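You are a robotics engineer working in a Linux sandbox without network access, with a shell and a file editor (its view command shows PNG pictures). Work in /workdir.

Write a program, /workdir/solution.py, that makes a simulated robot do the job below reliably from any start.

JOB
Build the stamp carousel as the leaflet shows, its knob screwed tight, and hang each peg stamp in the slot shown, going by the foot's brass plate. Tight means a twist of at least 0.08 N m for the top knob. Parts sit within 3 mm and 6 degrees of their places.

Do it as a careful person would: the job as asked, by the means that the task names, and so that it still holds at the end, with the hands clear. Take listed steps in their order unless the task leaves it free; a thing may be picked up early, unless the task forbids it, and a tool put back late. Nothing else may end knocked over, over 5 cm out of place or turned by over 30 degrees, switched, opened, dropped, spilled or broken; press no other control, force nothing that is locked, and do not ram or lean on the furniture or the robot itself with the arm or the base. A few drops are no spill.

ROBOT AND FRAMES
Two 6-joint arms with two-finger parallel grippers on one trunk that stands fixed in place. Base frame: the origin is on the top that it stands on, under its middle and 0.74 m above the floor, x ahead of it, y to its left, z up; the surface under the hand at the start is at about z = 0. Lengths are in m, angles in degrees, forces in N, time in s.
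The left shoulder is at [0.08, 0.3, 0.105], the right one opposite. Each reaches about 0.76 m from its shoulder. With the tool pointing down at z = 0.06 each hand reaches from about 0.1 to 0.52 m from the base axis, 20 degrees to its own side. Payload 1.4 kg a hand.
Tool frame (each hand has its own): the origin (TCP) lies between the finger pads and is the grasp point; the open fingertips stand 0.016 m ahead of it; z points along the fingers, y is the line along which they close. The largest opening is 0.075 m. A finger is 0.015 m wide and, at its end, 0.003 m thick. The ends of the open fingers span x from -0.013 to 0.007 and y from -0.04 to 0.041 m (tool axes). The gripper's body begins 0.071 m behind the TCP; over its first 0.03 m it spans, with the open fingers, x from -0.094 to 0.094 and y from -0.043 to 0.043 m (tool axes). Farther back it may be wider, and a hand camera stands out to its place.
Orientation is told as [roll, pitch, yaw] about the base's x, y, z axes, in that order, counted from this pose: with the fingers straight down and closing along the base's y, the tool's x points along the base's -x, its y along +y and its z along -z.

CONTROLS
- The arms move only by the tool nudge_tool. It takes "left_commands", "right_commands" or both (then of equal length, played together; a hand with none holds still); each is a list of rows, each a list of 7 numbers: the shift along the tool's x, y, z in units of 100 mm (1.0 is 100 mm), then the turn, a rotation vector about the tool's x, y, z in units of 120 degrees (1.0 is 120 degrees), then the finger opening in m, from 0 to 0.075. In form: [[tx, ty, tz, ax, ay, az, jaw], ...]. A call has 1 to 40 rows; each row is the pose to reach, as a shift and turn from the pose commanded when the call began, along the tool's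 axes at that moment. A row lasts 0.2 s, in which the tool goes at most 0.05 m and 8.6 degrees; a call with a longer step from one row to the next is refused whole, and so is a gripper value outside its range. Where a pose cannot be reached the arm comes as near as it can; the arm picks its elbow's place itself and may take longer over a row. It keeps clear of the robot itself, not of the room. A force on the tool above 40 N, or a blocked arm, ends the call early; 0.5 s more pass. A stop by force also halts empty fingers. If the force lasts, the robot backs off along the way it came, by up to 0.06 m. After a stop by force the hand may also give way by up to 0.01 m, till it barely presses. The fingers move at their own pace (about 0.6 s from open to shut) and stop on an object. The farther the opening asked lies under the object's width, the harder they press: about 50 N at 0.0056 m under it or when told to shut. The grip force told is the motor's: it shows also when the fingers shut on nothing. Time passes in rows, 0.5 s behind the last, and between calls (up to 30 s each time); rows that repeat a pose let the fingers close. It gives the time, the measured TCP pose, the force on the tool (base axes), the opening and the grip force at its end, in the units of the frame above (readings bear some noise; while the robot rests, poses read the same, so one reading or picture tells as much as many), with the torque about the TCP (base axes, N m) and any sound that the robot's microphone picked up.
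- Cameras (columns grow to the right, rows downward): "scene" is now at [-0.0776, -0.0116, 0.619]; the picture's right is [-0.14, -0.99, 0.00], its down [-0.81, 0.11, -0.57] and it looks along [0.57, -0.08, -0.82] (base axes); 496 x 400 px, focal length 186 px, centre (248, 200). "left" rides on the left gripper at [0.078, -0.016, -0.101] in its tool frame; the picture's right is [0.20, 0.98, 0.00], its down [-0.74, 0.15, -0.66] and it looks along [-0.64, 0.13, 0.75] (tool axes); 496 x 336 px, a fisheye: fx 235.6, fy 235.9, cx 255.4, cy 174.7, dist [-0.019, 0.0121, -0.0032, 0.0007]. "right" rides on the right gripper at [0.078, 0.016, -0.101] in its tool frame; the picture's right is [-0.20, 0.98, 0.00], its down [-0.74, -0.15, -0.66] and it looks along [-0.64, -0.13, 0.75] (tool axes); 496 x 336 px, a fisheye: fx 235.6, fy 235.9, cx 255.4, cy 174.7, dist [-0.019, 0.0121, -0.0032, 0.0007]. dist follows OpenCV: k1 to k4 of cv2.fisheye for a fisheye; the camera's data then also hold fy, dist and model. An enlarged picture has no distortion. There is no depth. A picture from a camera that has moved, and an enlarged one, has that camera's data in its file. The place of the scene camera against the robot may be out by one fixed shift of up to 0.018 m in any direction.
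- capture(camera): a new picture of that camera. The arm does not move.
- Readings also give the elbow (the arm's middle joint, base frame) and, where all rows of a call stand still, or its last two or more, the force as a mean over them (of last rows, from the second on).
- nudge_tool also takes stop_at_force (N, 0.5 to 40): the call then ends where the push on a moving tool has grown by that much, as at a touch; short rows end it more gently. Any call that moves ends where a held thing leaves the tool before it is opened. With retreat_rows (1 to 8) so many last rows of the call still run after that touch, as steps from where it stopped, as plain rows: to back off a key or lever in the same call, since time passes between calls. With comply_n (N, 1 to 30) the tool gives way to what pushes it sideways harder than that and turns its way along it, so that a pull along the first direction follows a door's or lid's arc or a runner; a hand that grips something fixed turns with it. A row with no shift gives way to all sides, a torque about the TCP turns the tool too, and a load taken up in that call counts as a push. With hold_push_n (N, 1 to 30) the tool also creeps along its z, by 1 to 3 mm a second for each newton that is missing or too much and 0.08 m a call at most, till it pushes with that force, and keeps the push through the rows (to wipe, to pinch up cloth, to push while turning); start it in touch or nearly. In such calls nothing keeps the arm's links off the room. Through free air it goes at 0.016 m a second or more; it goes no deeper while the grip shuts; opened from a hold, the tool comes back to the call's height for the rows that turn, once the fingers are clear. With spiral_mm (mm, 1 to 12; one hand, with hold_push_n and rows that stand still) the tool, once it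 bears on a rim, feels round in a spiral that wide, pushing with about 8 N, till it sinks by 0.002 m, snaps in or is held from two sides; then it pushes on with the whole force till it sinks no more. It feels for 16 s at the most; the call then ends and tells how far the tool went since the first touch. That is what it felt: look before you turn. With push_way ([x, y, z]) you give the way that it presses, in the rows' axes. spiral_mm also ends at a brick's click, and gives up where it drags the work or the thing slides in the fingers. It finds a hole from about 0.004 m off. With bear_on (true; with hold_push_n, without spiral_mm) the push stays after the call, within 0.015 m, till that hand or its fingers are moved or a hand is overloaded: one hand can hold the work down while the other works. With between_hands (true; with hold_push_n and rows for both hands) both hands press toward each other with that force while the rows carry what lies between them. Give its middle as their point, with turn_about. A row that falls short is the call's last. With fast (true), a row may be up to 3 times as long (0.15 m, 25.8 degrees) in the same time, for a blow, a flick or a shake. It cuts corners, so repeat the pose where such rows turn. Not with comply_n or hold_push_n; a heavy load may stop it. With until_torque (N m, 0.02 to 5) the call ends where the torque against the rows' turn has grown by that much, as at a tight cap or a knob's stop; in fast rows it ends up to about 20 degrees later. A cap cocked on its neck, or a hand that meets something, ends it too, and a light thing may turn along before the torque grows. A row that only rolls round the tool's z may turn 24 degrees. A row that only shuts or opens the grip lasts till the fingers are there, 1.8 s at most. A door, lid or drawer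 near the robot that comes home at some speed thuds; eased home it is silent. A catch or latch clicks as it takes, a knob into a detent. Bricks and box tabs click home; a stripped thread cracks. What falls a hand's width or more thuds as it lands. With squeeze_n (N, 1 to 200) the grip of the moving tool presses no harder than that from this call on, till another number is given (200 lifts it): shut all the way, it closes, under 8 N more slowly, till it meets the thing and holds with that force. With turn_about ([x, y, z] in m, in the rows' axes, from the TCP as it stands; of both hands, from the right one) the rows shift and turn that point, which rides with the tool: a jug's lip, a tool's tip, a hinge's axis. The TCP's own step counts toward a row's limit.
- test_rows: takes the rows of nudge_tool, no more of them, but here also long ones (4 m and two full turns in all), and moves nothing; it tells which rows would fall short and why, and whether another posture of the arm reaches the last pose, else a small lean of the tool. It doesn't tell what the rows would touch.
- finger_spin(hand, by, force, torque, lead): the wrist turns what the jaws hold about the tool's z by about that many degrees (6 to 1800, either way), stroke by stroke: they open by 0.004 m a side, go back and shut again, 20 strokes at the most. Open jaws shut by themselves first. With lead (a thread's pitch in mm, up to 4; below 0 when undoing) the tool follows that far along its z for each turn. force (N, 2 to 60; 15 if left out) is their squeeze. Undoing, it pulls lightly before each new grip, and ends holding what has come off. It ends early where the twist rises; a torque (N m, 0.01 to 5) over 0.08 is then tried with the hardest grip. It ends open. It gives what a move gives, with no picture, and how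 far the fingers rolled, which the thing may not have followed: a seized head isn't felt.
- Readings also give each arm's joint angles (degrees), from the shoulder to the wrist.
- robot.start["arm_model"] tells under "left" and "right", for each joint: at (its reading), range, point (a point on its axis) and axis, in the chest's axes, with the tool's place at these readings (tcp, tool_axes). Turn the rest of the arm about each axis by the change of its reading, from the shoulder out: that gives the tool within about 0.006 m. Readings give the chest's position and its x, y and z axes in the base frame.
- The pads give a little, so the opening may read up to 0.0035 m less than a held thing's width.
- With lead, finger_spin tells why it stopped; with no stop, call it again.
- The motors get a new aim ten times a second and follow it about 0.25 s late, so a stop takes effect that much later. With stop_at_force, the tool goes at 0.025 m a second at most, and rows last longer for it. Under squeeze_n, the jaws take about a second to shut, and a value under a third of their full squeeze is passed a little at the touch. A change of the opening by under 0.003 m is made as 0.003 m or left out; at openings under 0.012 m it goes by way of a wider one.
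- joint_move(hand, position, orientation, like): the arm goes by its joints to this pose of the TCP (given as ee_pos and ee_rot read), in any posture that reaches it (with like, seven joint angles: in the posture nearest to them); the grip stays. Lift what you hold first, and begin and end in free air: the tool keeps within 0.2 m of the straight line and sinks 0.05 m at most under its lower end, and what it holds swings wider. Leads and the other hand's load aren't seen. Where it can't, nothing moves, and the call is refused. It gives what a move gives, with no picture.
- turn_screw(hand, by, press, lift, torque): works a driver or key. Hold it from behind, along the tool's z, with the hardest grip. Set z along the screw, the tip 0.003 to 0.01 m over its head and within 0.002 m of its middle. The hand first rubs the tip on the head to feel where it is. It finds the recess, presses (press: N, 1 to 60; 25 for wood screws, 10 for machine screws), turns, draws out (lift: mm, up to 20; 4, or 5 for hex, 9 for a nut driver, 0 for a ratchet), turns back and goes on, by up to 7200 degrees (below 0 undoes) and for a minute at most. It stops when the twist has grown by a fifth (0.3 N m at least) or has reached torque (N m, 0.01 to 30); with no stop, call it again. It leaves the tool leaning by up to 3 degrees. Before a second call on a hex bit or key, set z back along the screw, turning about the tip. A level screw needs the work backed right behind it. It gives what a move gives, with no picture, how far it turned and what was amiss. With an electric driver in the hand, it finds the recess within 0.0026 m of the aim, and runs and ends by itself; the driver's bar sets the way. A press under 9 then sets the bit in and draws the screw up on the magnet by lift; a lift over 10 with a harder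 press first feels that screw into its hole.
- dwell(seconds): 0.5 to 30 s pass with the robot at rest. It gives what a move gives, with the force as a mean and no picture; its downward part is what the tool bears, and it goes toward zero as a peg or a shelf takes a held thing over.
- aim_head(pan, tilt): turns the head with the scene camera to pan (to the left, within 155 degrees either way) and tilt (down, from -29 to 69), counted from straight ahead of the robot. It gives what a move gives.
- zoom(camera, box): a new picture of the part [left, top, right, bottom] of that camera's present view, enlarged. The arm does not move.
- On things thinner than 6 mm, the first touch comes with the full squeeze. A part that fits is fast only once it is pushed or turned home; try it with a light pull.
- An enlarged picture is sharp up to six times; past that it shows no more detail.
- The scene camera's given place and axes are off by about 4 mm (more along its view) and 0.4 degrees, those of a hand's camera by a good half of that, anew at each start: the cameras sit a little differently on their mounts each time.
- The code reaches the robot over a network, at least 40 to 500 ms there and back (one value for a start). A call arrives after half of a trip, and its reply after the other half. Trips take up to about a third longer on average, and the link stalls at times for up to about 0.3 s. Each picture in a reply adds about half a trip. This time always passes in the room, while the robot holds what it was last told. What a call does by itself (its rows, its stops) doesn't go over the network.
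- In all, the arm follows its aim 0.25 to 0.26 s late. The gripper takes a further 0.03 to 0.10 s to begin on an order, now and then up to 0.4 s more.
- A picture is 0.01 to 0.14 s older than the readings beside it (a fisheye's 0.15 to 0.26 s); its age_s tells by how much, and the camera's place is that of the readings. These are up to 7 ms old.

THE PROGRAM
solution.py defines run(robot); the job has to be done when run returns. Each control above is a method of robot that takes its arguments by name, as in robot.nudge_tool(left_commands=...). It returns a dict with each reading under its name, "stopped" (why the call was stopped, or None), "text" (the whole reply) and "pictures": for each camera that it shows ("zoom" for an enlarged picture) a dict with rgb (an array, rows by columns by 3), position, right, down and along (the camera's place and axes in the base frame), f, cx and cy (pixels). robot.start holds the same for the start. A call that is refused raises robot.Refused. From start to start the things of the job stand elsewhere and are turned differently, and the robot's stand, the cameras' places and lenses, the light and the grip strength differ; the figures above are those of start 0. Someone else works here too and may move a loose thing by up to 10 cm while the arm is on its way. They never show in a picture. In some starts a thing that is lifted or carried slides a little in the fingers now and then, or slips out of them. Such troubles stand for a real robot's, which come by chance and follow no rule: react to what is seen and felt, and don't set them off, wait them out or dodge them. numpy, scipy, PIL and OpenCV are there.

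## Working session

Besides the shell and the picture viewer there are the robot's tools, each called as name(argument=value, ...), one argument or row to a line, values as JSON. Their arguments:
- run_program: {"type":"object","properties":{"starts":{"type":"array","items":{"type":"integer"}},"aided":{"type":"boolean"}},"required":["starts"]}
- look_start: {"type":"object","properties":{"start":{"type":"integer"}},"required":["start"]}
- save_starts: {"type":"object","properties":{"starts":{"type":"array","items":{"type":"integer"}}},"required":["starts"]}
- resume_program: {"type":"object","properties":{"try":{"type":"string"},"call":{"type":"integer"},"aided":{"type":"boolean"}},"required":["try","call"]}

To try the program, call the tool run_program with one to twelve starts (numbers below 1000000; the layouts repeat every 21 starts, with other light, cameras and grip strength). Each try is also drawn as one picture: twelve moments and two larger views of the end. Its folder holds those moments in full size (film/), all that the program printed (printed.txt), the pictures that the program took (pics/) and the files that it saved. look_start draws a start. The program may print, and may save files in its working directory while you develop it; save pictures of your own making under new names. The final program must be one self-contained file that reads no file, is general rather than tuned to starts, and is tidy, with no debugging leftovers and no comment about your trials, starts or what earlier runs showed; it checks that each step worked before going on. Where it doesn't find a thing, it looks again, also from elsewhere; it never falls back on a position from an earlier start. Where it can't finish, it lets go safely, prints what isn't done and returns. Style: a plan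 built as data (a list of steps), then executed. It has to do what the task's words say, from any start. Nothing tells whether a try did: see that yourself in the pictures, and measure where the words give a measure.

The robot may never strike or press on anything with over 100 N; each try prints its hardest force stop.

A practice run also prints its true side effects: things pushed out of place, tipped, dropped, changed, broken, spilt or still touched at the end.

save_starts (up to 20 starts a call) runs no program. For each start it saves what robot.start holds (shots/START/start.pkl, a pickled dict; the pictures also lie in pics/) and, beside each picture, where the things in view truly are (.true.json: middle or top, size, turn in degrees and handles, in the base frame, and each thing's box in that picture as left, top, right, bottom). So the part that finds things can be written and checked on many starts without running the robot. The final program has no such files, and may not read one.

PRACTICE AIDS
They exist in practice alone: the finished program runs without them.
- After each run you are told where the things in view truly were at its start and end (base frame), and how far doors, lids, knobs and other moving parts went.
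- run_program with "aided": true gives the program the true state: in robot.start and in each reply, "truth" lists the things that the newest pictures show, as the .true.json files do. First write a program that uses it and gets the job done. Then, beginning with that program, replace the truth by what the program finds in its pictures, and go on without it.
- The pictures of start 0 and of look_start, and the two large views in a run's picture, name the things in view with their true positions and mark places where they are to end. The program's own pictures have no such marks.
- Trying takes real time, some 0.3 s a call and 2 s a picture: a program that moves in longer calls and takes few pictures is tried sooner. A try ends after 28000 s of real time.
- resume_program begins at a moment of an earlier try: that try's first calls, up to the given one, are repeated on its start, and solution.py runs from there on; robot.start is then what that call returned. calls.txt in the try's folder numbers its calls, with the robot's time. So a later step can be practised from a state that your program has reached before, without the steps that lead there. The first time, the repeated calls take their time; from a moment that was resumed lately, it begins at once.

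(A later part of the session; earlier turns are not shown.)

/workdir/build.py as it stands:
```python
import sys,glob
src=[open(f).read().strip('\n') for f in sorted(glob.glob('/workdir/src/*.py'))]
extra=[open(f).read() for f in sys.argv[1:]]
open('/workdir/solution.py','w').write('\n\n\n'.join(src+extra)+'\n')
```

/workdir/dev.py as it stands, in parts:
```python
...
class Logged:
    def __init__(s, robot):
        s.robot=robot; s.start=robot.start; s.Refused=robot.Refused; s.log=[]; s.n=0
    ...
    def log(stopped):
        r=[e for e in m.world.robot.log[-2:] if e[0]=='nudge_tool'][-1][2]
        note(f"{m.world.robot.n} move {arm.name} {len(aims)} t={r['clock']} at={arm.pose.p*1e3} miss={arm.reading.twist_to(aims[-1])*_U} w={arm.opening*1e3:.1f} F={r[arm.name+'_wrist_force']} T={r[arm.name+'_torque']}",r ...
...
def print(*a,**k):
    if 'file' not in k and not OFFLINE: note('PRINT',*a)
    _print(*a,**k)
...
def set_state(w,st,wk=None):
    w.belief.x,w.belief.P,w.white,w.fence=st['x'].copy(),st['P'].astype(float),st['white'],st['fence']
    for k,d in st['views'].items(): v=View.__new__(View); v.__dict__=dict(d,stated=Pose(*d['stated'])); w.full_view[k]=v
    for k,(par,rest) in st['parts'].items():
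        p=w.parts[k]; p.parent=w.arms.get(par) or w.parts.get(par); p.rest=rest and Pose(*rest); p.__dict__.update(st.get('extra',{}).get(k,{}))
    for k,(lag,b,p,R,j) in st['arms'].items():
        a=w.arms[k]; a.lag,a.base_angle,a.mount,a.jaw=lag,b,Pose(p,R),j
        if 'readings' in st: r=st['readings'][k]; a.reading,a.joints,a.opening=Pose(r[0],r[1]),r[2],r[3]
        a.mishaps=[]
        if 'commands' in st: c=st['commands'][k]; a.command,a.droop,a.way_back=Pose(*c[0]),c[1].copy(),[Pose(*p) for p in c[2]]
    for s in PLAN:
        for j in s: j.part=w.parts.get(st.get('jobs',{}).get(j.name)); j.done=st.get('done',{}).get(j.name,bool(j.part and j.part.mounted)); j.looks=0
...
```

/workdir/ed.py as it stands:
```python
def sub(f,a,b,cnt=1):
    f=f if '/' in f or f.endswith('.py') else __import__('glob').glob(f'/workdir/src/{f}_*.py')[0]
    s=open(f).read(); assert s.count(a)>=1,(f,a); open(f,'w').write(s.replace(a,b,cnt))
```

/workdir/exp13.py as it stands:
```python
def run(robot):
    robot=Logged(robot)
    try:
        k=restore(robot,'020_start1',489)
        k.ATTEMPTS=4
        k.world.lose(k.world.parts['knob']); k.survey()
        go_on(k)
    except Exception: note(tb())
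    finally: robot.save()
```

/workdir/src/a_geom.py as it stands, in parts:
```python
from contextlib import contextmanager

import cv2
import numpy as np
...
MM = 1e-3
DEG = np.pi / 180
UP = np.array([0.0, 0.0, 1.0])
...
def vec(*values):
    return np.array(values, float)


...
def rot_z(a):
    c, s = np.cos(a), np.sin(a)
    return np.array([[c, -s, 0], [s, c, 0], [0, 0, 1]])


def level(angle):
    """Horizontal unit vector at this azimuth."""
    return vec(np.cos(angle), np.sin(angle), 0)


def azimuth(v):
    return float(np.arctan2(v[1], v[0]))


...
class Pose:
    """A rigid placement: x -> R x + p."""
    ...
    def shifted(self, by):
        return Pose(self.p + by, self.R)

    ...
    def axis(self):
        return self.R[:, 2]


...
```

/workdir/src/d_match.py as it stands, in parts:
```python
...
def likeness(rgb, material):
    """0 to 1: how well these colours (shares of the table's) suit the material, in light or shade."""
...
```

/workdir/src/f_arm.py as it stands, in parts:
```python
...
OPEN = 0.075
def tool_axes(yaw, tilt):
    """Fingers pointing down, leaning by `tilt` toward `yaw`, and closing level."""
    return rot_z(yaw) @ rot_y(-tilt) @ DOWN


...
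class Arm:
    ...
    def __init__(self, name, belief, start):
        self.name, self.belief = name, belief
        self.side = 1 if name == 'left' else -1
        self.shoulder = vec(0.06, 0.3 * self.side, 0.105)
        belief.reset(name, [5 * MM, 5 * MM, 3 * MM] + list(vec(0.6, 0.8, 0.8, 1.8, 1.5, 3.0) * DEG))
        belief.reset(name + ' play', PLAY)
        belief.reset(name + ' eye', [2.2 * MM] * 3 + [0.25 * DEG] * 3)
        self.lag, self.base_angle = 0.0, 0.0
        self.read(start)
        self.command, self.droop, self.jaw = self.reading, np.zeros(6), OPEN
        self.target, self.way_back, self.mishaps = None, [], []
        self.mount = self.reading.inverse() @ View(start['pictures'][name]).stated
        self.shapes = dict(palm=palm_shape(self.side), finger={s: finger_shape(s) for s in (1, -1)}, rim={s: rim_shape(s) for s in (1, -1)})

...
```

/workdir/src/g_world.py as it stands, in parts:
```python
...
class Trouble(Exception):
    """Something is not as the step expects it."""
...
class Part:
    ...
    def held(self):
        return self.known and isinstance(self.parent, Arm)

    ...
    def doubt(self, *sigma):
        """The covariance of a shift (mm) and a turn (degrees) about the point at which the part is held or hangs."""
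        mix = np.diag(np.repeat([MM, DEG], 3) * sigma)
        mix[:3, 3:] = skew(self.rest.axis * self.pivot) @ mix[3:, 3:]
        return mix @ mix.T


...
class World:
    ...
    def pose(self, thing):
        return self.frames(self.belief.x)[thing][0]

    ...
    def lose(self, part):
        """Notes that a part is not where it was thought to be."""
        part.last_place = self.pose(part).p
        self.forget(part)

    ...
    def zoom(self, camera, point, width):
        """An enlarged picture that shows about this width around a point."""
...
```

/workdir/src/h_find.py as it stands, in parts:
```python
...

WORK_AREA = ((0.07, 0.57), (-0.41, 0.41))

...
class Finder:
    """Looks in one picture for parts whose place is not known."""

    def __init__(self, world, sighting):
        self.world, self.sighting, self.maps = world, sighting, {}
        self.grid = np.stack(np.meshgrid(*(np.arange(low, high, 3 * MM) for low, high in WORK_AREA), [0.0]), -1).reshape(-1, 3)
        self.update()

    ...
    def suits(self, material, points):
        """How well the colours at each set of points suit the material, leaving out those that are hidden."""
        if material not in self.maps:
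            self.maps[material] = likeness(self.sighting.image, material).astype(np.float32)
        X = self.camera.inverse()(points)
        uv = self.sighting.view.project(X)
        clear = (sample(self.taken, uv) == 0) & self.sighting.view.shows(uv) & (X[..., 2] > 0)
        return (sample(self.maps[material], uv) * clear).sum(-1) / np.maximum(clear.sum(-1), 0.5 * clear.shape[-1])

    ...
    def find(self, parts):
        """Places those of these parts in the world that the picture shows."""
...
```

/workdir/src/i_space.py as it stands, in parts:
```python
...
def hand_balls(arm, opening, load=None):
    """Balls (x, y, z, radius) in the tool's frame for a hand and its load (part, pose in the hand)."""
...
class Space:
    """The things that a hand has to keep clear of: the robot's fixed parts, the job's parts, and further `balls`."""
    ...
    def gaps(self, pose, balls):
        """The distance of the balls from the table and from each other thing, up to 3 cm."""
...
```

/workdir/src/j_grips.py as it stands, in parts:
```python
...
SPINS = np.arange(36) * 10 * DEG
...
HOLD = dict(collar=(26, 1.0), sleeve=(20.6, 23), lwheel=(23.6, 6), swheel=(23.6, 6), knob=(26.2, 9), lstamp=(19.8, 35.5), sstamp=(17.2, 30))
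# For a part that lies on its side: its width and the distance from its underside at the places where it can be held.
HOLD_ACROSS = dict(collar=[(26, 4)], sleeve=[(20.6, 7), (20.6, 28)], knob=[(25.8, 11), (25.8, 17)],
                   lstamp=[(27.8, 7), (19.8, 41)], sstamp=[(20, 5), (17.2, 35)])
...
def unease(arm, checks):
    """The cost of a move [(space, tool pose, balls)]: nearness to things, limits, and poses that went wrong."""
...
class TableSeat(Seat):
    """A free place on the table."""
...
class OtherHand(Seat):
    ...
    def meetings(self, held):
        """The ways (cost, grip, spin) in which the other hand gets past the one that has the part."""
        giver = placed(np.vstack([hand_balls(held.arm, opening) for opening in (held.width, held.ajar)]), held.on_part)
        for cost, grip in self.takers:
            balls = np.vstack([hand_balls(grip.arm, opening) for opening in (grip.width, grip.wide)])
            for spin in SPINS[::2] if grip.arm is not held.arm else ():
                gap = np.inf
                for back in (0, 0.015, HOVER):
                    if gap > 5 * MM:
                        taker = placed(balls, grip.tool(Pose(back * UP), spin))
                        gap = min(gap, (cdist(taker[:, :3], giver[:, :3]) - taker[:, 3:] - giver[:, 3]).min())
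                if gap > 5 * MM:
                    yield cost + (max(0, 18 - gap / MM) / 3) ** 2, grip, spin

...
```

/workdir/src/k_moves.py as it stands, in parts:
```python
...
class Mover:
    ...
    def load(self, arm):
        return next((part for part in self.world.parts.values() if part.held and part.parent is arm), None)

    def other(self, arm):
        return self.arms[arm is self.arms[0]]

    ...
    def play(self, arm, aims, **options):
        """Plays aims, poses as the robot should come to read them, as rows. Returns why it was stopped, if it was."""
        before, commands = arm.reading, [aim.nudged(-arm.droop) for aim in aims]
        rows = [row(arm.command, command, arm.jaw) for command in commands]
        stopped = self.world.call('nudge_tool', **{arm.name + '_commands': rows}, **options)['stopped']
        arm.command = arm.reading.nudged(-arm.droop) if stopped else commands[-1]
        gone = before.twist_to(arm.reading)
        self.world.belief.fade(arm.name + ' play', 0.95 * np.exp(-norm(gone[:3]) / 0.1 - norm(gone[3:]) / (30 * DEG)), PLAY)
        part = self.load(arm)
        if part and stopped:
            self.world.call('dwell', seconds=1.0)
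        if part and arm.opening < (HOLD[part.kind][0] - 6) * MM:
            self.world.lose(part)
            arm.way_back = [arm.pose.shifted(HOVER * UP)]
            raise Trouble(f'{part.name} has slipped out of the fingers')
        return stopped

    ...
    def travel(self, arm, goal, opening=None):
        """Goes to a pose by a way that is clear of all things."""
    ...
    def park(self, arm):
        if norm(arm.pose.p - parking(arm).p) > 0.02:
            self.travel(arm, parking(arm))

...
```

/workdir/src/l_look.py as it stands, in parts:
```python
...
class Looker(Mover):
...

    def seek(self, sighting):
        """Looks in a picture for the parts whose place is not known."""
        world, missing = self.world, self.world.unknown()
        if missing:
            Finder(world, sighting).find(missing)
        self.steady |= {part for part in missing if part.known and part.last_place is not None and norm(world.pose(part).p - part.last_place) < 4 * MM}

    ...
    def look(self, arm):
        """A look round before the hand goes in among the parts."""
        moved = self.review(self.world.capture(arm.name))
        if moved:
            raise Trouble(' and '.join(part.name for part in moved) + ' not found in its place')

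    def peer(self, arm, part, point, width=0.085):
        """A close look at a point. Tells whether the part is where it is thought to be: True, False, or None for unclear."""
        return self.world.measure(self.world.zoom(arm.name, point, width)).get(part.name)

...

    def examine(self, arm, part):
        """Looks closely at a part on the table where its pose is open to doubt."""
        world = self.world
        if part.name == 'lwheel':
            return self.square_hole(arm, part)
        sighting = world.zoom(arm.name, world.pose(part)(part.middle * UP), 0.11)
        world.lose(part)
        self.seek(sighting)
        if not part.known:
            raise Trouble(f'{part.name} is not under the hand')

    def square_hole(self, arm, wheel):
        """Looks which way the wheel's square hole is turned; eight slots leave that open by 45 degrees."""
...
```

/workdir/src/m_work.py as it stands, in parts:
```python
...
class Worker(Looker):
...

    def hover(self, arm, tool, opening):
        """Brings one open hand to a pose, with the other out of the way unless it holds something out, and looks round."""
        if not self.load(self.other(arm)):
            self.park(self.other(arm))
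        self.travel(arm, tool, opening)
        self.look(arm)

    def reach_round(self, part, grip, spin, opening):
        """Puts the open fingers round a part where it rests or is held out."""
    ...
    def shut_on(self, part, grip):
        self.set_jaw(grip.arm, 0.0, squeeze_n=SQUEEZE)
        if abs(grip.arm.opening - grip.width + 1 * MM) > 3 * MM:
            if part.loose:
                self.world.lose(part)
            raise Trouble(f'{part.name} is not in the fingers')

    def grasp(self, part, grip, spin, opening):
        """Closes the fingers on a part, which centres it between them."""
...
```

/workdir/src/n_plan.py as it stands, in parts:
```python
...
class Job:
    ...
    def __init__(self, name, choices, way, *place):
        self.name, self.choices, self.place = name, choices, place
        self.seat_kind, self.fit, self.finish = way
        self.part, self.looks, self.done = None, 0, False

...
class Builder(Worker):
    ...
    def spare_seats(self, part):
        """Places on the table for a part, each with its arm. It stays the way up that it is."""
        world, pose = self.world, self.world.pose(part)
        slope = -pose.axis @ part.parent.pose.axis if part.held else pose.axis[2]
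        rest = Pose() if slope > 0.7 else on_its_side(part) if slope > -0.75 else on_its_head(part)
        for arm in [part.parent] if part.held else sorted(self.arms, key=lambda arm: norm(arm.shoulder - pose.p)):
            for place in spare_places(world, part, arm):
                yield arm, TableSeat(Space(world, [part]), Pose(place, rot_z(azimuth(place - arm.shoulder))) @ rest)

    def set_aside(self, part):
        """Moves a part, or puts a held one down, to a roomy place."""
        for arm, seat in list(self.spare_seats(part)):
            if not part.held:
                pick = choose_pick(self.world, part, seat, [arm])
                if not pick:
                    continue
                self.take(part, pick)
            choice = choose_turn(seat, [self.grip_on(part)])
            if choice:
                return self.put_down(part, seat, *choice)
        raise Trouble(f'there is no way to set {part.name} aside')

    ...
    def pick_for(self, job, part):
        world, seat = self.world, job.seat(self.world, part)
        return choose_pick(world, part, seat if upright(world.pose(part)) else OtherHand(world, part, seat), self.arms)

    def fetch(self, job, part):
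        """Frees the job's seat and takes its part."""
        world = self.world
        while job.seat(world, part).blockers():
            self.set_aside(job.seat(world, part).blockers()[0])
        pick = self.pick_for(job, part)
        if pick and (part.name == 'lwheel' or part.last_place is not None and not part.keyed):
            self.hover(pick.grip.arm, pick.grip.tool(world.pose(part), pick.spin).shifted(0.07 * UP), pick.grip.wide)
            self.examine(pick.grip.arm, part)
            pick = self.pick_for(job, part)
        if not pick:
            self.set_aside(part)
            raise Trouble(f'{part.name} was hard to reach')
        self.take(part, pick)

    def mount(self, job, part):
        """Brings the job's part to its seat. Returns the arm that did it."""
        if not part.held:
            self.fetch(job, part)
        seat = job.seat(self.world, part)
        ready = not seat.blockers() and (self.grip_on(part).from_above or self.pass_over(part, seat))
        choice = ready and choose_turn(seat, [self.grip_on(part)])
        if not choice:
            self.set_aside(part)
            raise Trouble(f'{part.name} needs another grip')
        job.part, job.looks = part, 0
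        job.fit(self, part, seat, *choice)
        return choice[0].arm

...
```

View /workdir/o.png

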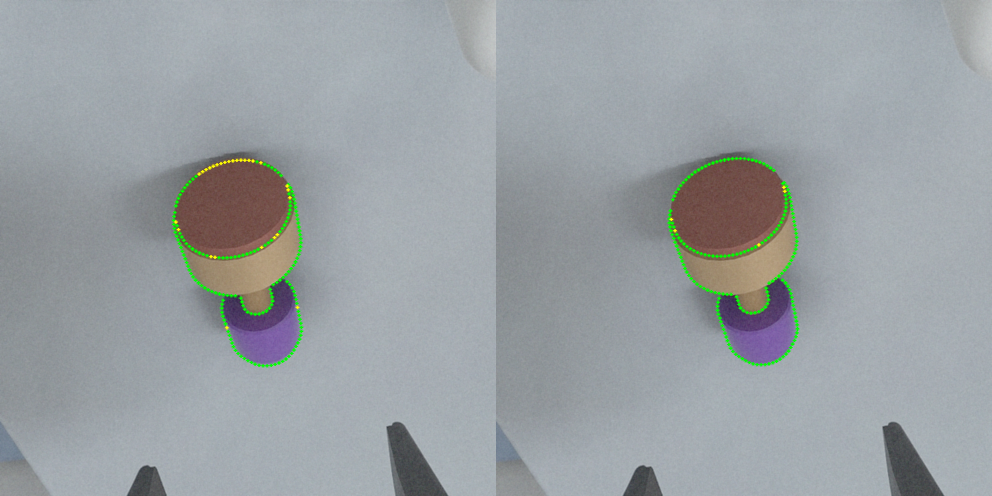

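```bash
cd /workdir && cat > e1.py <<'EOF'
from ed import sub
sub('h','''    def __init__(self, world, sighting):
        self.world, self.sighting, self.maps = world, sighting, {}
        self.grid = np.stack(np.meshgrid(*(np.arange(low, high, 3 * MM) for low, high in WORK_AREA), [0.0]), -1).reshape(-1, 3)''',
'''    def __init__(self, world, sighting, area):
        self.world, self.sighting, self.maps = world, sighting, {}
        self.grid = np.stack(np.meshgrid(*(np.arange(low, high, 3 * MM) for low, high in area), [0.0]), -1).reshape(-1, 3)''')
sub('h','WORK_AREA = ((0.07, 0.57), (-0.41, 0.41))','WORK_AREA = ((0.07, 0.55), (-0.41, 0.41))')
sub('h','''            self.maps[material] = likeness(self.sighting.image, material).astype(np.float32)
''','''            faces = ('wood', 'rubber') if material == 'wood' else (material,)
            self.maps[material] = np.max([likeness(self.sighting.image, face) for face in faces], 0).astype(np.float32)
''')
sub('l','''    def seek(self, sighting):''','''    def seek(self, sighting, area=WORK_AREA):''')
sub('l','Finder(world, sighting).find(missing)','Finder(world, sighting, area).find(missing)')
sub('l','''    def peer(self, arm''','''    def hover(self, arm, tool, opening):
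        """Brings one open hand to a pose, with the other out of the way unless it holds something out, and looks round."""
        if not self.load(self.other(arm)):
            self.park(self.other(arm))
        self.travel(arm, tool, opening)
        self.look(arm)

    def peer(self, arm''')
sub('m','''    def hover(self, arm, tool, opening):
        """Brings one open hand to a pose, with the other out of the way unless it holds something out, and looks round."""
        if not self.load(self.other(arm)):
            self.park(self.other(arm))
        self.travel(arm, tool, opening)
        self.look(arm)

''','')
sub('l','''    def examine(self, arm, part):
        """Looks closely at a part on the table where its pose is open to doubt."""
        world = self.world
        if part.name == 'lwheel':
            return self.square_hole(arm, part)
        sighting = world.zoom(arm.name, world.pose(part)(part.middle * UP), 0.11)
        world.lose(part)
        self.seek(sighting)
        if not part.known:
            raise Trouble(f'{part.name} is not under the hand')
''','''    def viewpoint(self, part):
        """An arm and a pose from which its camera has a close and free sight of a part on the table."""
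        space, middle, options = Space(self.world, [part]), self.world.pose(part)(part.middle * UP), []
        for arm, yaw, back in product(self.arms, SPINS[::2], (0, 0.04, 0.08)):
            tool = Pose(middle + 0.075 * UP - back * level(yaw), tool_axes(yaw, 22 * DEG))
            sight = np.pad(np.linspace(tool(arm.mount.p), middle, 30), ((0, 0), (0, 1)))
            hidden = np.sum(np.maximum(0, 1 - space.gaps(Pose(), sight)[1:] / 0.012))
            options.append((unease(arm, [(space, tool, hand_balls(arm, OPEN))]) + 6 * hidden + back / 0.02, arm, tool))
        cost, arm, tool = min(options, key=lambda option: option[0])
        if cost == np.inf:
            raise Trouble(f'{part.name} is out of reach')
        return arm, tool

    def examine(self, part):
        """Looks closely at a part on the table where its pose is open to doubt."""
        world, (arm, tool) = self.world, self.viewpoint(part)
        self.hover(arm, tool, OPEN)
        if part.name == 'lwheel':
            return self.square_hole(arm, part)
        middle = world.pose(part)(part.middle * UP)
        sighting = world.zoom(arm.name, middle, 0.11)
        world.lose(part)
        self.seek(sighting, middle[:2, None] + vec(-0.03, 0.03))
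        if not part.known:
            raise Trouble(f'{part.name} is not under the hand')
''')
sub('a','from contextlib import contextmanager\n','from contextlib import contextmanager\nfrom itertools import product\n')
sub('n','''        pick = self.pick_for(job, part)
        if pick and (part.name == 'lwheel' or part.last_place is not None and not part.keyed):
            self.hover(pick.grip.arm, pick.grip.tool(world.pose(part), pick.spin).shifted(0.07 * UP), pick.grip.wide)
            self.examine(pick.grip.arm, part)
            pick = self.pick_for(job, part)
''','''        if part.name == 'lwheel' or part.last_place is not None and not part.keyed:
            self.examine(part)
        pick = self.pick_for(job, part)
''')
sub('n','''        if not part.held:
            self.fetch(job, part)
        seat''','''        if part.held and job.misses >= 2:
            self.set_aside(part)
            part.last_place = self.world.pose(part).p
        if not part.held:
            job.misses = 0
            self.fetch(job, part)
        seat''')
sub('n','job.part, job.looks = part, 0\n        job.fit','job.part, job.looks, job.misses = part, 0, job.misses + 1\n        job.fit')
sub('n','self.part, self.looks, self.done = None, 0, False','self.part, self.looks, self.misses, self.done = None, 0, 0, False')
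sub('n','''        """Places on the table for a part, each with its arm. It stays the way up that it is."""''','''        """Places on the table for a part, each with its arm. It stays the way up that it is; a lying one is laid across."""''')
sub('n','''                yield arm, TableSeat(Space(world, [part]), Pose(place, rot_z(azimuth(place - arm.shoulder))) @ rest)''',
'''                for across in vec(80, -80)[:1 + (abs(rest.axis[2]) < 0.5)] * DEG:
                    yield arm, TableSeat(Space(world, [part]), Pose(place, rot_z(azimuth(place - arm.shoulder) + across)) @ rest)''')
sub('j','''HOLD_ACROSS = dict(collar=[(26, 4)], sleeve=[(20.6, 7), (20.6, 28)], knob=[(25.8, 11), (25.8, 17)],''','''HOLD_ACROSS = dict(collar=[(26, 1)], sleeve=[(20.6, 7), (20.6, 28)], knob=[(25.8, 7), (25.8, 15)],''')
sub('j','for spin in SPINS[::2] if grip.arm is not held.arm else ():','for spin in SPINS[::3] if grip.arm is not held.arm else ():')
sub('k','''        if part and arm.opening < (HOLD[part.kind][0] - 6) * MM:''','''        if part and arm.opening < arm.held_width - 5 * MM:''')
sub('f','self.target, self.way_back, self.mishaps = None, [], []','self.target, self.way_back, self.mishaps, self.held_width = None, [], [], 0.0')
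sub('m','''            raise Trouble(f'{part.name} is not in the fingers')
''','''            raise Trouble(f'{part.name} is not in the fingers')
        grip.arm.held_width = grip.arm.opening
''')
sub('dev.py',"a.mishaps=[]\n","a.mishaps=[]; a.held_width=a.opening\n")
EOF
python3 e1.py && python3 t35.py 020_start1:489 1 knob:s knob:s knob:s knob:s knob:h && python3 t35.py 020_start1:467 1 collar1:s collar1:s
```

```text
knob at [0.32 0.27] az 52 foot 233: left tilt 105 at 7 cost 15.2/2.3 2s; 6 meetings; 1s p [0.28 0.16 0.12] axis [-0.43 -0.78  0.45] taker tilt 30 spin 90 q [  0.   9. 110.  79.  51.  56.] [ 74.   9. 123. -14. 131.  93.]
knob at [ 0.48 -0.11] az 153 foot 218:  NO PICK 1s aside: True
knob at [ 0.44 -0.05] az -162 foot 141:  NO PICK 1s aside: True
knob at [0.14 0.15] az -166 foot 220: left tilt 105 at 7 cost 13.2/0.2 4s; 6 meetings; 1s p [0.28 0.16 0.12] axis [-0.43 -0.78  0.45] taker tilt 30 spin 90 q [  0.   9. 110.  79.  51.  56.] [ 74.   9. 123. -14. 131.  93.]
knob at [0.25 0.17] az 19 foot 166: right tilt 150 at 7 cost 8.1/0.0 1s; 6 meetings; 1s p [ 0.24 -0.16  0.16] axis [-0.01  0.96  0.29] taker tilt 30 spin 270 q [-12.  -3. 140.  71.  15.  50.] [ 64.   0. 138. -39.  95.  75.]
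collar1 at [0.32 0.27] az 52 foot 239: left tilt 105 at 1 cost 20.3/2.6 1s; 6 meetings; 1s p [0.15 0.14 0.14] axis [ 0.93 -0.2   0.32] taker tilt 34 spin 90 q [111. -48. 142.  71. 125. -87.] [55. 26. 92. 33. 28. 34.]
collar1 at [ 0.48 -0.11] az 153 foot 210:  NO PICK 0s aside: True
```

```bash
cd /workdir && python3 build.py dev.py exp13.py
```

```text
(no output)
```

resume_program(
  try="020_start1",
  call=489,
)

```text
start 1: the program ran to its end; ended at 1071 s after 147 calls; force stops 0; side effects: none; picture: runs/023_start1/film.png
truly, at the start (base frame, m): carousel foot middle [0.331, 0.022, 0.073], turned -82.0 degrees; brass collar middle [0.482, 0.215, 0.004], turned -162.0 degrees; spindle sleeve middle [0.403, 0.204, 0.018], turned -167.0 degrees; large slotted wheel middle [0.418, -0.216, 0.009], turned -98.0 degrees; spindle sleeve middle [0.491, 0.016, 0.018], turned 146.0 degrees; small slotted wheel middle [0.14, -0.038, 0.009], turned -107.0 degrees; brass collar middle [0.418, 0.247, 0.004], turned -168.0 degrees; large red peg stamp middle [0.221, 0.101, 0.027], turned -159.0 degrees; large orange peg stamp middle [0.328, 0.24, 0.027], turned -179.0 degrees; large yellow peg stamp middle [0.214, 0.264, 0.027], turned 170.0 degrees; large green peg stamp middle [0.343, 0.141, 0.027], turned -176.0 degrees; large teal peg stamp middle [0.167, 0.071, 0.027], turned 167.0 degrees; large blue peg stamp middle [0.336, 0.189, 0.027], turned 169.0 degrees; large purple peg stamp middle [0.216, 0.208, 0.027], turned 150.0 degrees; large pink peg stamp middle [0.284, 0.158, 0.027], turned 171.0 degrees; small white peg stamp middle [0.281, -0.207, 0.024], turned 171.0 degrees
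truly, at the end (base frame, m): carousel foot middle [0.33, 0.022, 0.073], turned -83.0 degrees; brass collar middle [0.331, 0.022, 0.132], turned 165.0 degrees; large slotted wheel middle [0.33, 0.023, 0.065], turned -83.0 degrees; small slotted wheel middle [0.33, 0.022, 0.119], turned -83.0 degrees; large red peg stamp middle [0.274, -0.01, 0.053], turned 159.0 degrees; large orange peg stamp middle [0.314, -0.041, 0.053], turned 106.0 degrees; large yellow peg stamp middle [0.362, -0.034, 0.053], turned 101.0 degrees; large green peg stamp middle [0.393, 0.005, 0.053], turned -140.0 degrees; large blue peg stamp middle [0.347, 0.086, 0.053], turned 83.0 degrees; large purple peg stamp middle [0.298, 0.079, 0.053], turned 99.0 degrees; large pink peg stamp middle [0.267, 0.04, 0.053], turned -174.0 degrees; small white peg stamp middle [0.293, 0.017, 0.109], turned 158.0 degrees; small black peg stamp middle [0.336, -0.015, 0.109], turned -112.0 degrees; small grey peg stamp middle [0.367, 0.027, 0.109], turned -143.0 degrees; small brown peg stamp middle [0.325, 0.059, 0.109], turned 147.0 degrees; top knob middle [0.33, 0.022, 0.148], turned -118.0 degrees
[]
```

```bash
cd /workdir && cat runs/023_start1/dev.txt | sed 's/  */ /g; s/\[ /[/g' | cut -c1-200 | awk 'NR<45 || NR>130'; cat runs/023_start1/printed.txt | tail -5; ls runs/023_start1
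```

```text
490 move left 16 t=747.0 at=[221.8 360.9 251.7] miss=[-2. -0.9 -1.4 -0. 0.2 -0.2] w=35.3 F=[0.0, -0.2, 1.2] T=[0.02, -0.03, -0.02] 
496 see scene zoom n=339 low=
find scene knob:1.00@[487.9 85.1 12.9][-1. -0.2 0. ]
497 move left 18 t=755.3 at=[475.6 84. 89.1] miss=[0.8 -1.3 -1.2 0.1 -0.1 0.3] w=75.0 F=[0.0, 0.6, 0.7] T=[0.03, 0.01, 0.01] 
498 see left full n=83 low= dtool=[-0.3 -0.3 1.7 -0. -0.1 0. ]
find left knob:0.74@[477.7 83.1 23.4][0. -0. -1.]
===== knob left tilt 150 spin 30 cost 8.5/0.0 at [477.7 83.1 23.4] out [0. 0. 0.]
500 move left 4 t=758.6 at=[471.4 86.1 81.6] miss=[1. 0.3 1.1 -0.3 -0. 0. ] w=45.1 F=[2.0, -0.9, -0.3] T=[0.05, 0.0, 0.02] 
501 see left full n=119 low= dtool=[-0.1 0.8 -0.3 0. 0.2 -0.1]
502 move left 7 t=760.9 at=[472.1 86.3 42.7] miss=[0.5 -0.3 -0.6 0.1 -0.1 0. ] w=40.9 F=[-0.3, -0.4, 0.9] T=[-0.03, 0.03, 0.04] 
503 see left zoom n=90 low= dtool=[0. 0.8 1. 0.1 0. 0. ]
504 move left 5 t=762.8 at=[472.8 85.7 27.1] miss=[-0.3 0.2 -1. -0. -0.1 -0.1] w=40.9 F=[0.0, -0.4, 0.7] T=[0.02, -0.02, -0.02] 
505 move left 3 t=764.8 at=[473.3 85.6 26.1] miss=[-0.7 0.2 0.4 -0. -0.1 -0. ] w=25.2 F=[-0.6, -0.1, -0.2] T=[0.01, 0.0, 0.01] 
506 move left 6 t=766.6 at=[472.3 85.6 63.5] miss=[0.8 -0.9 2.2 -0.1 -0.2 0. ] w=25.2 F=[-1.0, 0.2, -0.9] T=[0.0, -0.01, 0.03] 
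507 move left 25 t=773.4 at=[351.9 -65.7 214.2] miss=[-2.4 0.6 -0.1 0.2 0.5 0. ] w=25.2 F=[-1.3, 1.2, -0.4] T=[-0.03, -0.02, -0.01] 
508 see left zoom n=74 low= dtool=[0.8 -0.1 -0.4 -0. -0.2 0.1] held knob 0.92/65 off=[0.1 0.1 -0.6 -0.3 0.1 0.2] onfoot=[-6.4 98.3 209. ] lean=[33. 46.8]
509 move right 16 t=777.6 at=[312.2 -123.1 211.4] miss=[2.3 -0. -0.1 0.2 -0.2 0.1] w=41.7 F=[0.6, -0.8, -0.1] T=[-0.01, 0.03, 0.0] 
510 see right full n=96 low= dtool=[-0.6 1. 0.1 -0. -0.2 0.2] held knob 1.00/13 off=[2. -0.2 -1.3 -0.3 -0.3 0.2] onfoot=[-6.7 98.8 211.3] lean=[33.1 46.8]
511 move right 6 t=779.8 at=[325.3 -103. 213.3] miss=[0.7 0.5 -0.6 0. 0.1 0.1] w=41.7 F=[-0.6, -0.1, 0.6] T=[0.0, 0.03, 0.04] 
512 see right zoom n=58 low= dtool=[0. -0.2 -0.5 -0. 0. -0. ] held knob 1.00/58 off=[2.5 0.6 -1.3 0.1 -0.8 -0.1] onfoot=[-5.8 98.7 211.8] lean=[32.8 47. ]
513 move right 5 t=781.6 at=[331.3 -88.8 211.8] miss=[1.2 0.6 0.9 0.2 0.2 -0.2] w=41.7 F=[0.0, -0.7, -0.6] T=[-0.01, -0.01, 0.02] 
514 move right 3 t=783.7 at=[331.8 -88.5 212. ] miss=[-0.2 0.4 0.3 0. -0.2 -0. ] w=24.9 F=[-0.3, -0.6, 1.5] T=[-0.02, 0.02, 0.02] 
515 move left 3 t=785.1 at=[352.5 -65.8 214.7] miss=[-1.4 0.4 -0.6 -0. -0.2 0.1] w=35.0 F=[-0.7, 1.3, -0.9] T=[0.0, 0.0, -0.02] 
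516 move right 7 t=787.1 at=[317. -123.6 214.3] miss=[-2. -0. -1.1 -0.1 0.1 0.1] w=24.9 F=[1.1, 0.5, 1.2] T=[0.04, -0.02, 0.0] 
517 move left 19 t=791.5 at=[217.8 360.7 248.8] miss=[1.5 -0.6 1.3 -0. -0.1 -0.2] w=35.0 F=[-0.1, 0.1, -0.3] T=[-0.02, 0.01, -0.01] 
518 move right 23 t=796.8 at=[332.7 20.4 188.7] miss=[-0.3 0.8 -0. -0.3 0.1 0.3] w=24.9 F=[-1.0, -1.3, -0.6] T=[-0.01, -0.03, 0.0] 
519 see right full n=131 low= dtool=[0.1 -0.7 0.6 -0.3 -0.2 -0.1] held knob 1.00/12 off=[-0.2 0.3 0.5 -0.3 2.9 0.2] onfoot=[-0.2 1.3 162.5] lean=[-0.1 -2.9]
520 see right zoom n=379 low= dtool=[-0.1 0.7 -0.3 -0.1 -0.1 -0. ] held knob 1.00/46 off=[-0.7 0.2 1.3 -0.1 3.3 0.3] onfoot=[-0.3 -0.3 161.8] lean=[0. -3.4]
521 move right 3 t=798.6 at=[332.4 18.5 177.4] miss=[0.4 0.2 0.1 0.5 -0.4 0.2] w=24.9 F=[2.0, 0.4, 0.8] T=[0.0, 0.03, 0.0] 
522 see right zoom n=323 low= dtool=[-0. 0.7 -0.7 -0.1 -0. 0. ] held knob 1.00/45 off=[-0.9 0.2 1.4 -0. 3. 0.4] onfoot=[0.5 -0.9 150. ] lean=[-0.4 -0. ]
523 move right 3 t=800.2 at=[332.2 18.5 175.7] miss=[0.7 -0.3 1.1 -0. -0.2 -0.2] w=24.9 F=[0.9, 0.4, 0.4] T=[-0.02, 0.0, 0.03] 
524 move right 3 t=801.4 at=[332.2 18.5 175.7] miss=[0.7 -0.2 1. -0.1 -0.2 -0.2] w=24.9 F=[1.1, 1.2, -0.1] T=[0.01, 0.0, -0.01] 
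525 move right 3 t=802.6 at=[333.3 18.6 177.7] miss=[0.2 -0.9 -1. -0.1 0.3 -0.2] w=24.9 F=[-0.1, 0.0, 0.1] T=[0.0, 0.0, 0.02] 
526 move right 9 t=805.0 at=[333.2 19.2 168.2] miss=[-0.3 -0.9 -3. -0.4 0.1 0. ] w=24.9 F=[0.9, 0.3, 4.5] T=[-0.08, 0.15, 0.06] 
527 see right zoom n=291 low= dtool=[-0.5 0.3 0.9 -0. 0. 0.1] held knob 0.96/44 off=[-0.4 0.3 1.2 -0.2 4.5 0. ] onfoot=[0. -0.9 142.4] lean=[0.2 -1.1]
528 move right 16 t=809.6 at=[322.1 27.6 168.7] miss=[-1. 0.4 -4.3 -0.3 1.2 -0.9] w=24.9 F=[-2.2, -0.5, 5.3] T=[-0.14, 0.01, 0.01] 
529 move right 3 t=811.4 at=[321.6 27.7 168.7] miss=[-0.5 0.3 -4.3 -0.2 1.2 -1.1] w=34.7 F=[-0.5, 0.7, 1.7] T=[-0.04, -0.02, 0.0] 
530 move right 6 t=813.2 at=[322.1 28.1 188.4] miss=[-1.5 0.4 0.3 -0.2 -0.1 -0.1] w=34.7 F=[-0.5, -0.9, -0.6] T=[0.01, -0.03, -0.03] 
531 move right 18 t=817.5 at=[218.2 -361.4 250.2] miss=[1.8 1.4 -0.2 0.4 0. 0.3] w=34.7 F=[-0.3, 0.9, -0.2] T=[-0.03, -0.01, 0.03] 
532 move left 15 t=821.1 at=[324.5 28.9 199.1] miss=[1.5 -0.1 -0.2 0.2 0. -0. ] w=41.2 F=[0.0, 1.0, -0.4] T=[0.02, 0.04, 0.01] 
533 see left full n=149 low= dtool=[-0.8 -1.1 0.1 0. 0.2 -0.1]
534 move left 5 t=823.1 at=[325.8 29.5 184.1] miss=[0.5 -0.3 0.8 -0. -0.2 0.1] w=41.2 F=[0.8, -2.0, 0.1] T=[-0.01, 0.0, -0.01] 
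535 see left zoom n=304 low= dtool=[0.2 0.2 -0.1 0.1 -0.1 0. ]
536 move left 4 t=824.8 at=[326.5 29.2 169.6] miss=[-0.5 -0.3 -0.6 -0.1 -0.1 -0.1] w=41.2 F=[1.4, -0.5, 1.0] T=[0.01, 0.06, 0.03] 
623 move left 3 t=1047.8 at=[326.8 29.4 163.1] miss=[-0.7 -0.7 0.5 -0. 0. -0.1] w=24.4 F=[-0.4, 0.0, -0.4] T=[0.06, -0.01, 0.04] 
624 move left 16 t=1051.0 at=[329.6 33.3 162.5] miss=[3. 2. -0.5 0.7 -0.4 -31.2] w=24.4 F=[1.3, -1.8, 1.8] T=[0.13, -0.06, -0.1] stopped in row 11 (left hand): the torque grew by the amount asked; the
625 move left 3 t=1052.4 at=[329.2 33.2 162.4] miss=[0.4 0.1 0.1 0. -0.1 -0.2] w=41.4 F=[0.4, -1.4, 1.4] T=[0.0, 0.0, -0.03] 
626 move left 12 t=1055.4 at=[327. 29.9 163.5] miss=[-0.7 -0.9 -0.3 -0. 0.3 0.2] w=41.4 F=[0.5, 0.6, -0.9] T=[0.01, -0.03, 0.01] 
627 see left zoom n=328 low= dtool=[0.1 -0. -0.3 0.1 -0.1 0. ]
628 move left 3 t=1057.9 at=[327.4 29.8 163.3] miss=[-0.8 -0.5 -0.3 0.1 0.2 -0.3] w=24.9 F=[0.0, -0.7, 0.4] T=[-0.01, 0.01, 0.08] 
629 move left 13 t=1060.5 at=[326.4 30.2 163.4] miss=[-0.8 1.2 -1.4 0.7 0.3 -13.6] w=24.4 F=[-0.8, -1.2, 0.4] T=[0.11, -0.02, -0.09] stopped in row 6 (left hand): the torque grew by the amount asked; 
630 move left 3 t=1061.9 at=[326.1 29.6 163.8] miss=[0.3 0.6 -0.4 0.2 -0. 0.1] w=35.6 F=[0.0, -0.9, 0.7] T=[0.03, 0.0, -0.04] 
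631 move left 6 t=1063.7 at=[326.9 29.9 193.3] miss=[-0.7 -0.3 0.6 0. 0. 0. ] w=35.6 F=[-1.2, 0.4, -1.4] T=[-0.03, 0.01, -0.01] 
DONE the knob off [-0.4 -0.1 0.5] [0. 0. 0.] wheel [0.1 0.2 0.7] calls 135 real 744 cpu 8
CHECKPOINT 632 the knob
633 move left 15 t=1068.5 at=[220.4 358.6 250.9] miss=[-0.4 1.4 -0.7 -0.2 -0. -0.1] w=35.6 F=[-0.5, -0.2, 0.9] T=[0.0, 0.01, -0.02] 
634 see scene zoom n=466 low=
END the inspection calls 2 real 3 cpu 0
CHECKPOINT 635 the inspection
END clearing the hands calls 0 real 0 cpu 0
CHECKPOINT 636 clearing the hands
PRINT []
[]
calls.txt
ck632.pkl
ck635.pkl
ck636.pkl
dev.txt
film
film.png
first.txt
log.pkl
m
pics
printed.txt
solution.py
start.pkl
```

View /workdir/runs/023_start1/film.png

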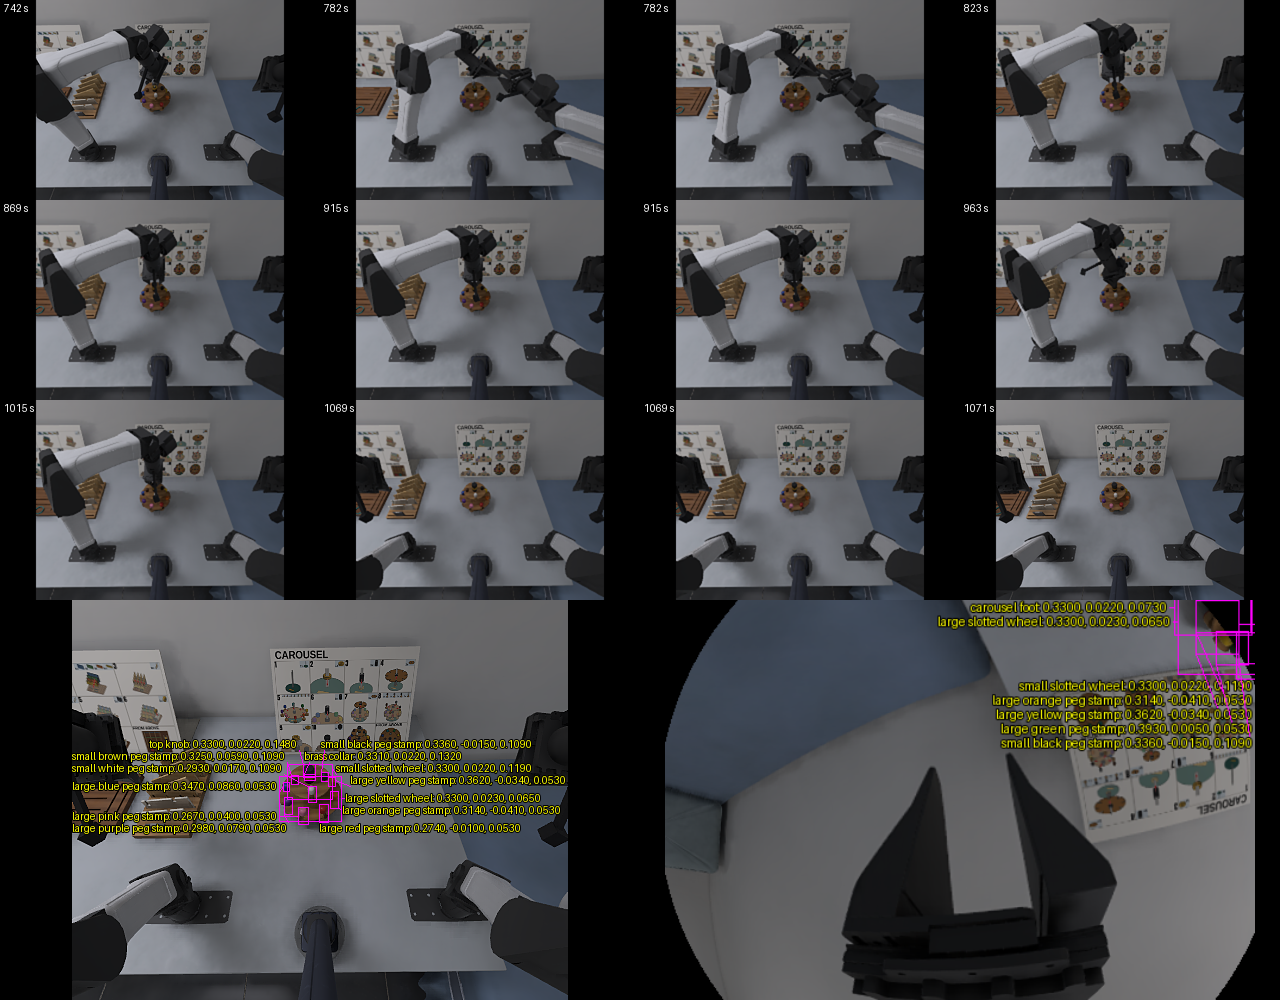

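```bash
cd /workdir && python3 - <<'EOF'
import pickle
L=pickle.load(open('runs/023_start1/log.pkl','rb'))
for i,(n,kw,r,t) in enumerate(L):
    if i>=47 and i<60 or i>125: print(i+490,n,len(kw.get('left_commands',kw.get('right_commands',[]))),'%.1f'%t,r.get('clock'),r.get('left_torque'),list(r['pictures']),kw.get('until_torque'))
print(L[139][2]['text'])
EOF
nproc; uptime
```

```text
537 nudge_tool 3 6.2 826.8 [-0.23, 0.01, 0.0] [] None
538 nudge_tool 16 17.7 830.6 [-0.01, 0.14, 0.04] [] 0.15
539 nudge_tool 3 2.4 832.0 [0.03, 0.02, -0.02] [] None
540 nudge_tool 16 2.3 835.9 [0.0, -0.02, -0.01] [] None
541 nudge_tool 3 4.5 837.7 [-0.17, -0.04, -0.01] [] None
542 nudge_tool 16 18.0 841.5 [-0.04, 0.02, 0.0] [] 0.15
543 nudge_tool 3 2.2 842.9 [0.02, 0.03, -0.01] [] None
544 nudge_tool 16 2.2 846.7 [-0.02, 0.02, 0.02] [] None
545 nudge_tool 3 6.1 848.5 [0.1, 0.08, 0.0] [] None
546 nudge_tool 16 17.7 852.3 [0.08, 0.17, -0.01] [] 0.15
547 nudge_tool 3 2.5 853.7 [0.02, 0.02, -0.01] [] None
548 nudge_tool 16 2.5 857.5 [0.0, -0.01, 0.01] [] None
549 zoom 0 0.7 None None ['zoom'] None
616 nudge_tool 16 19.6 1030.0 [0.02, -0.01, 0.0] [] 0.15
617 nudge_tool 3 2.8 1031.4 [-0.03, 0.01, 0.04] [] None
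618 nudge_tool 16 2.3 1035.2 [-0.02, -0.04, -0.03] [] None
619 nudge_tool 3 5.9 1037.0 [0.0, -0.01, 0.01] [] None
620 nudge_tool 16 18.3 1040.8 [0.0, 0.0, 0.01] [] 0.15
621 nudge_tool 3 1.9 1042.0 [-0.01, 0.01, 0.0] [] None
622 nudge_tool 16 2.2 1045.8 [-0.05, 0.03, -0.02] [] None
623 nudge_tool 3 5.8 1047.8 [0.06, -0.01, 0.04] [] None
624 nudge_tool 16 15.2 1051.0 [0.13, -0.06, -0.1] [] 0.15
625 nudge_tool 3 2.7 1052.4 [0.0, 0.0, -0.03] [] None
626 nudge_tool 12 1.9 1055.4 [0.01, -0.03, 0.01] [] None
627 zoom 0 0.6 None None ['zoom'] None
628 nudge_tool 3 5.9 1057.9 [-0.01, 0.01, 0.08] [] None
629 nudge_tool 13 13.0 1060.5 [0.11, -0.02, -0.09] [] 0.15
630 nudge_tool 3 2.4 1061.9 [0.03, 0.0, -0.04] [] None
631 nudge_tool 6 1.0 1063.7 [-0.03, 0.01, -0.01] [] None
632 dwell 0 0.6 1064.8 [-0.04, 0.03, 0.02] [] None
633 nudge_tool 15 2.4 1068.5 [0.0, 0.01, -0.02] [] None
634 zoom 0 0.7 None None ['zoom'] None
635 dwell 0 0.9 1070.3 [0.01, 0.01, 0.02] [] None
636 dwell 0 0.7 1071.4 [-0.04, -0.01, 0.02] [] None
clock: 1060.5
left_ee_pos: [0.3262, 0.0215, 0.1665]
left_ee_rot: [-2.7, -27.0, -5.3]
left_wrist_force: [-0.8, -1.2, 0.4]
left_torque: [0.11, -0.02, -0.09]
left_grip_width: 0.0244
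left_finger_force: 24.2
left_joint angles: [49.2, 12.3, 0.0, 82.2, 63.4, 106.3, 40.1]
left_elbow: [0.1099, 0.2422, 0.3628]
right_ee_pos: [0.215, -0.366, 0.2524]
right_ee_rot: [-0.3, -36.0, -9.9]
right_wrist_force: [0.0, 0.0, -0.3]
right_torque: [-0.02, -0.02, -0.04]
right_grip_width: 0.0347
right_finger_force: 0.0
right_joint angles: [-30.0, -35.5, 0.0, 101.6, 79.4, 78.6, -16.5]
right_elbow: [-0.0552, -0.233, 0.32]
left joints allow a turn about the tool's z of: [160.0, -70.0]
chest position: [0.0001, 0.0001, 0.105]
chest axes: [[1.0, 0.0, 0.0], [0.0, 1.0, 0.0], [0.0, 0.0, 1.0]]
head pan, tilt: [-0.1, 55.0]
stopped in row 6 (left hand): the torque grew by the amount asked; the commanded pose is now the measured one
2
 16:15:50 up  6:54,  0 users,  load average: 0.03, 0.02, 0.03
```

```bash
cd /workdir && python3 build.py dev.py && free -m && df -h . | tail -1 && du -sh runs
```

```text
               total        used        free      shared  buff/cache   available
Mem:            3984         300        3726          13         163        3684
Swap:              0           0           0
/dev/vda        252G  2.6G   79G   4% /
1004M	runs
```

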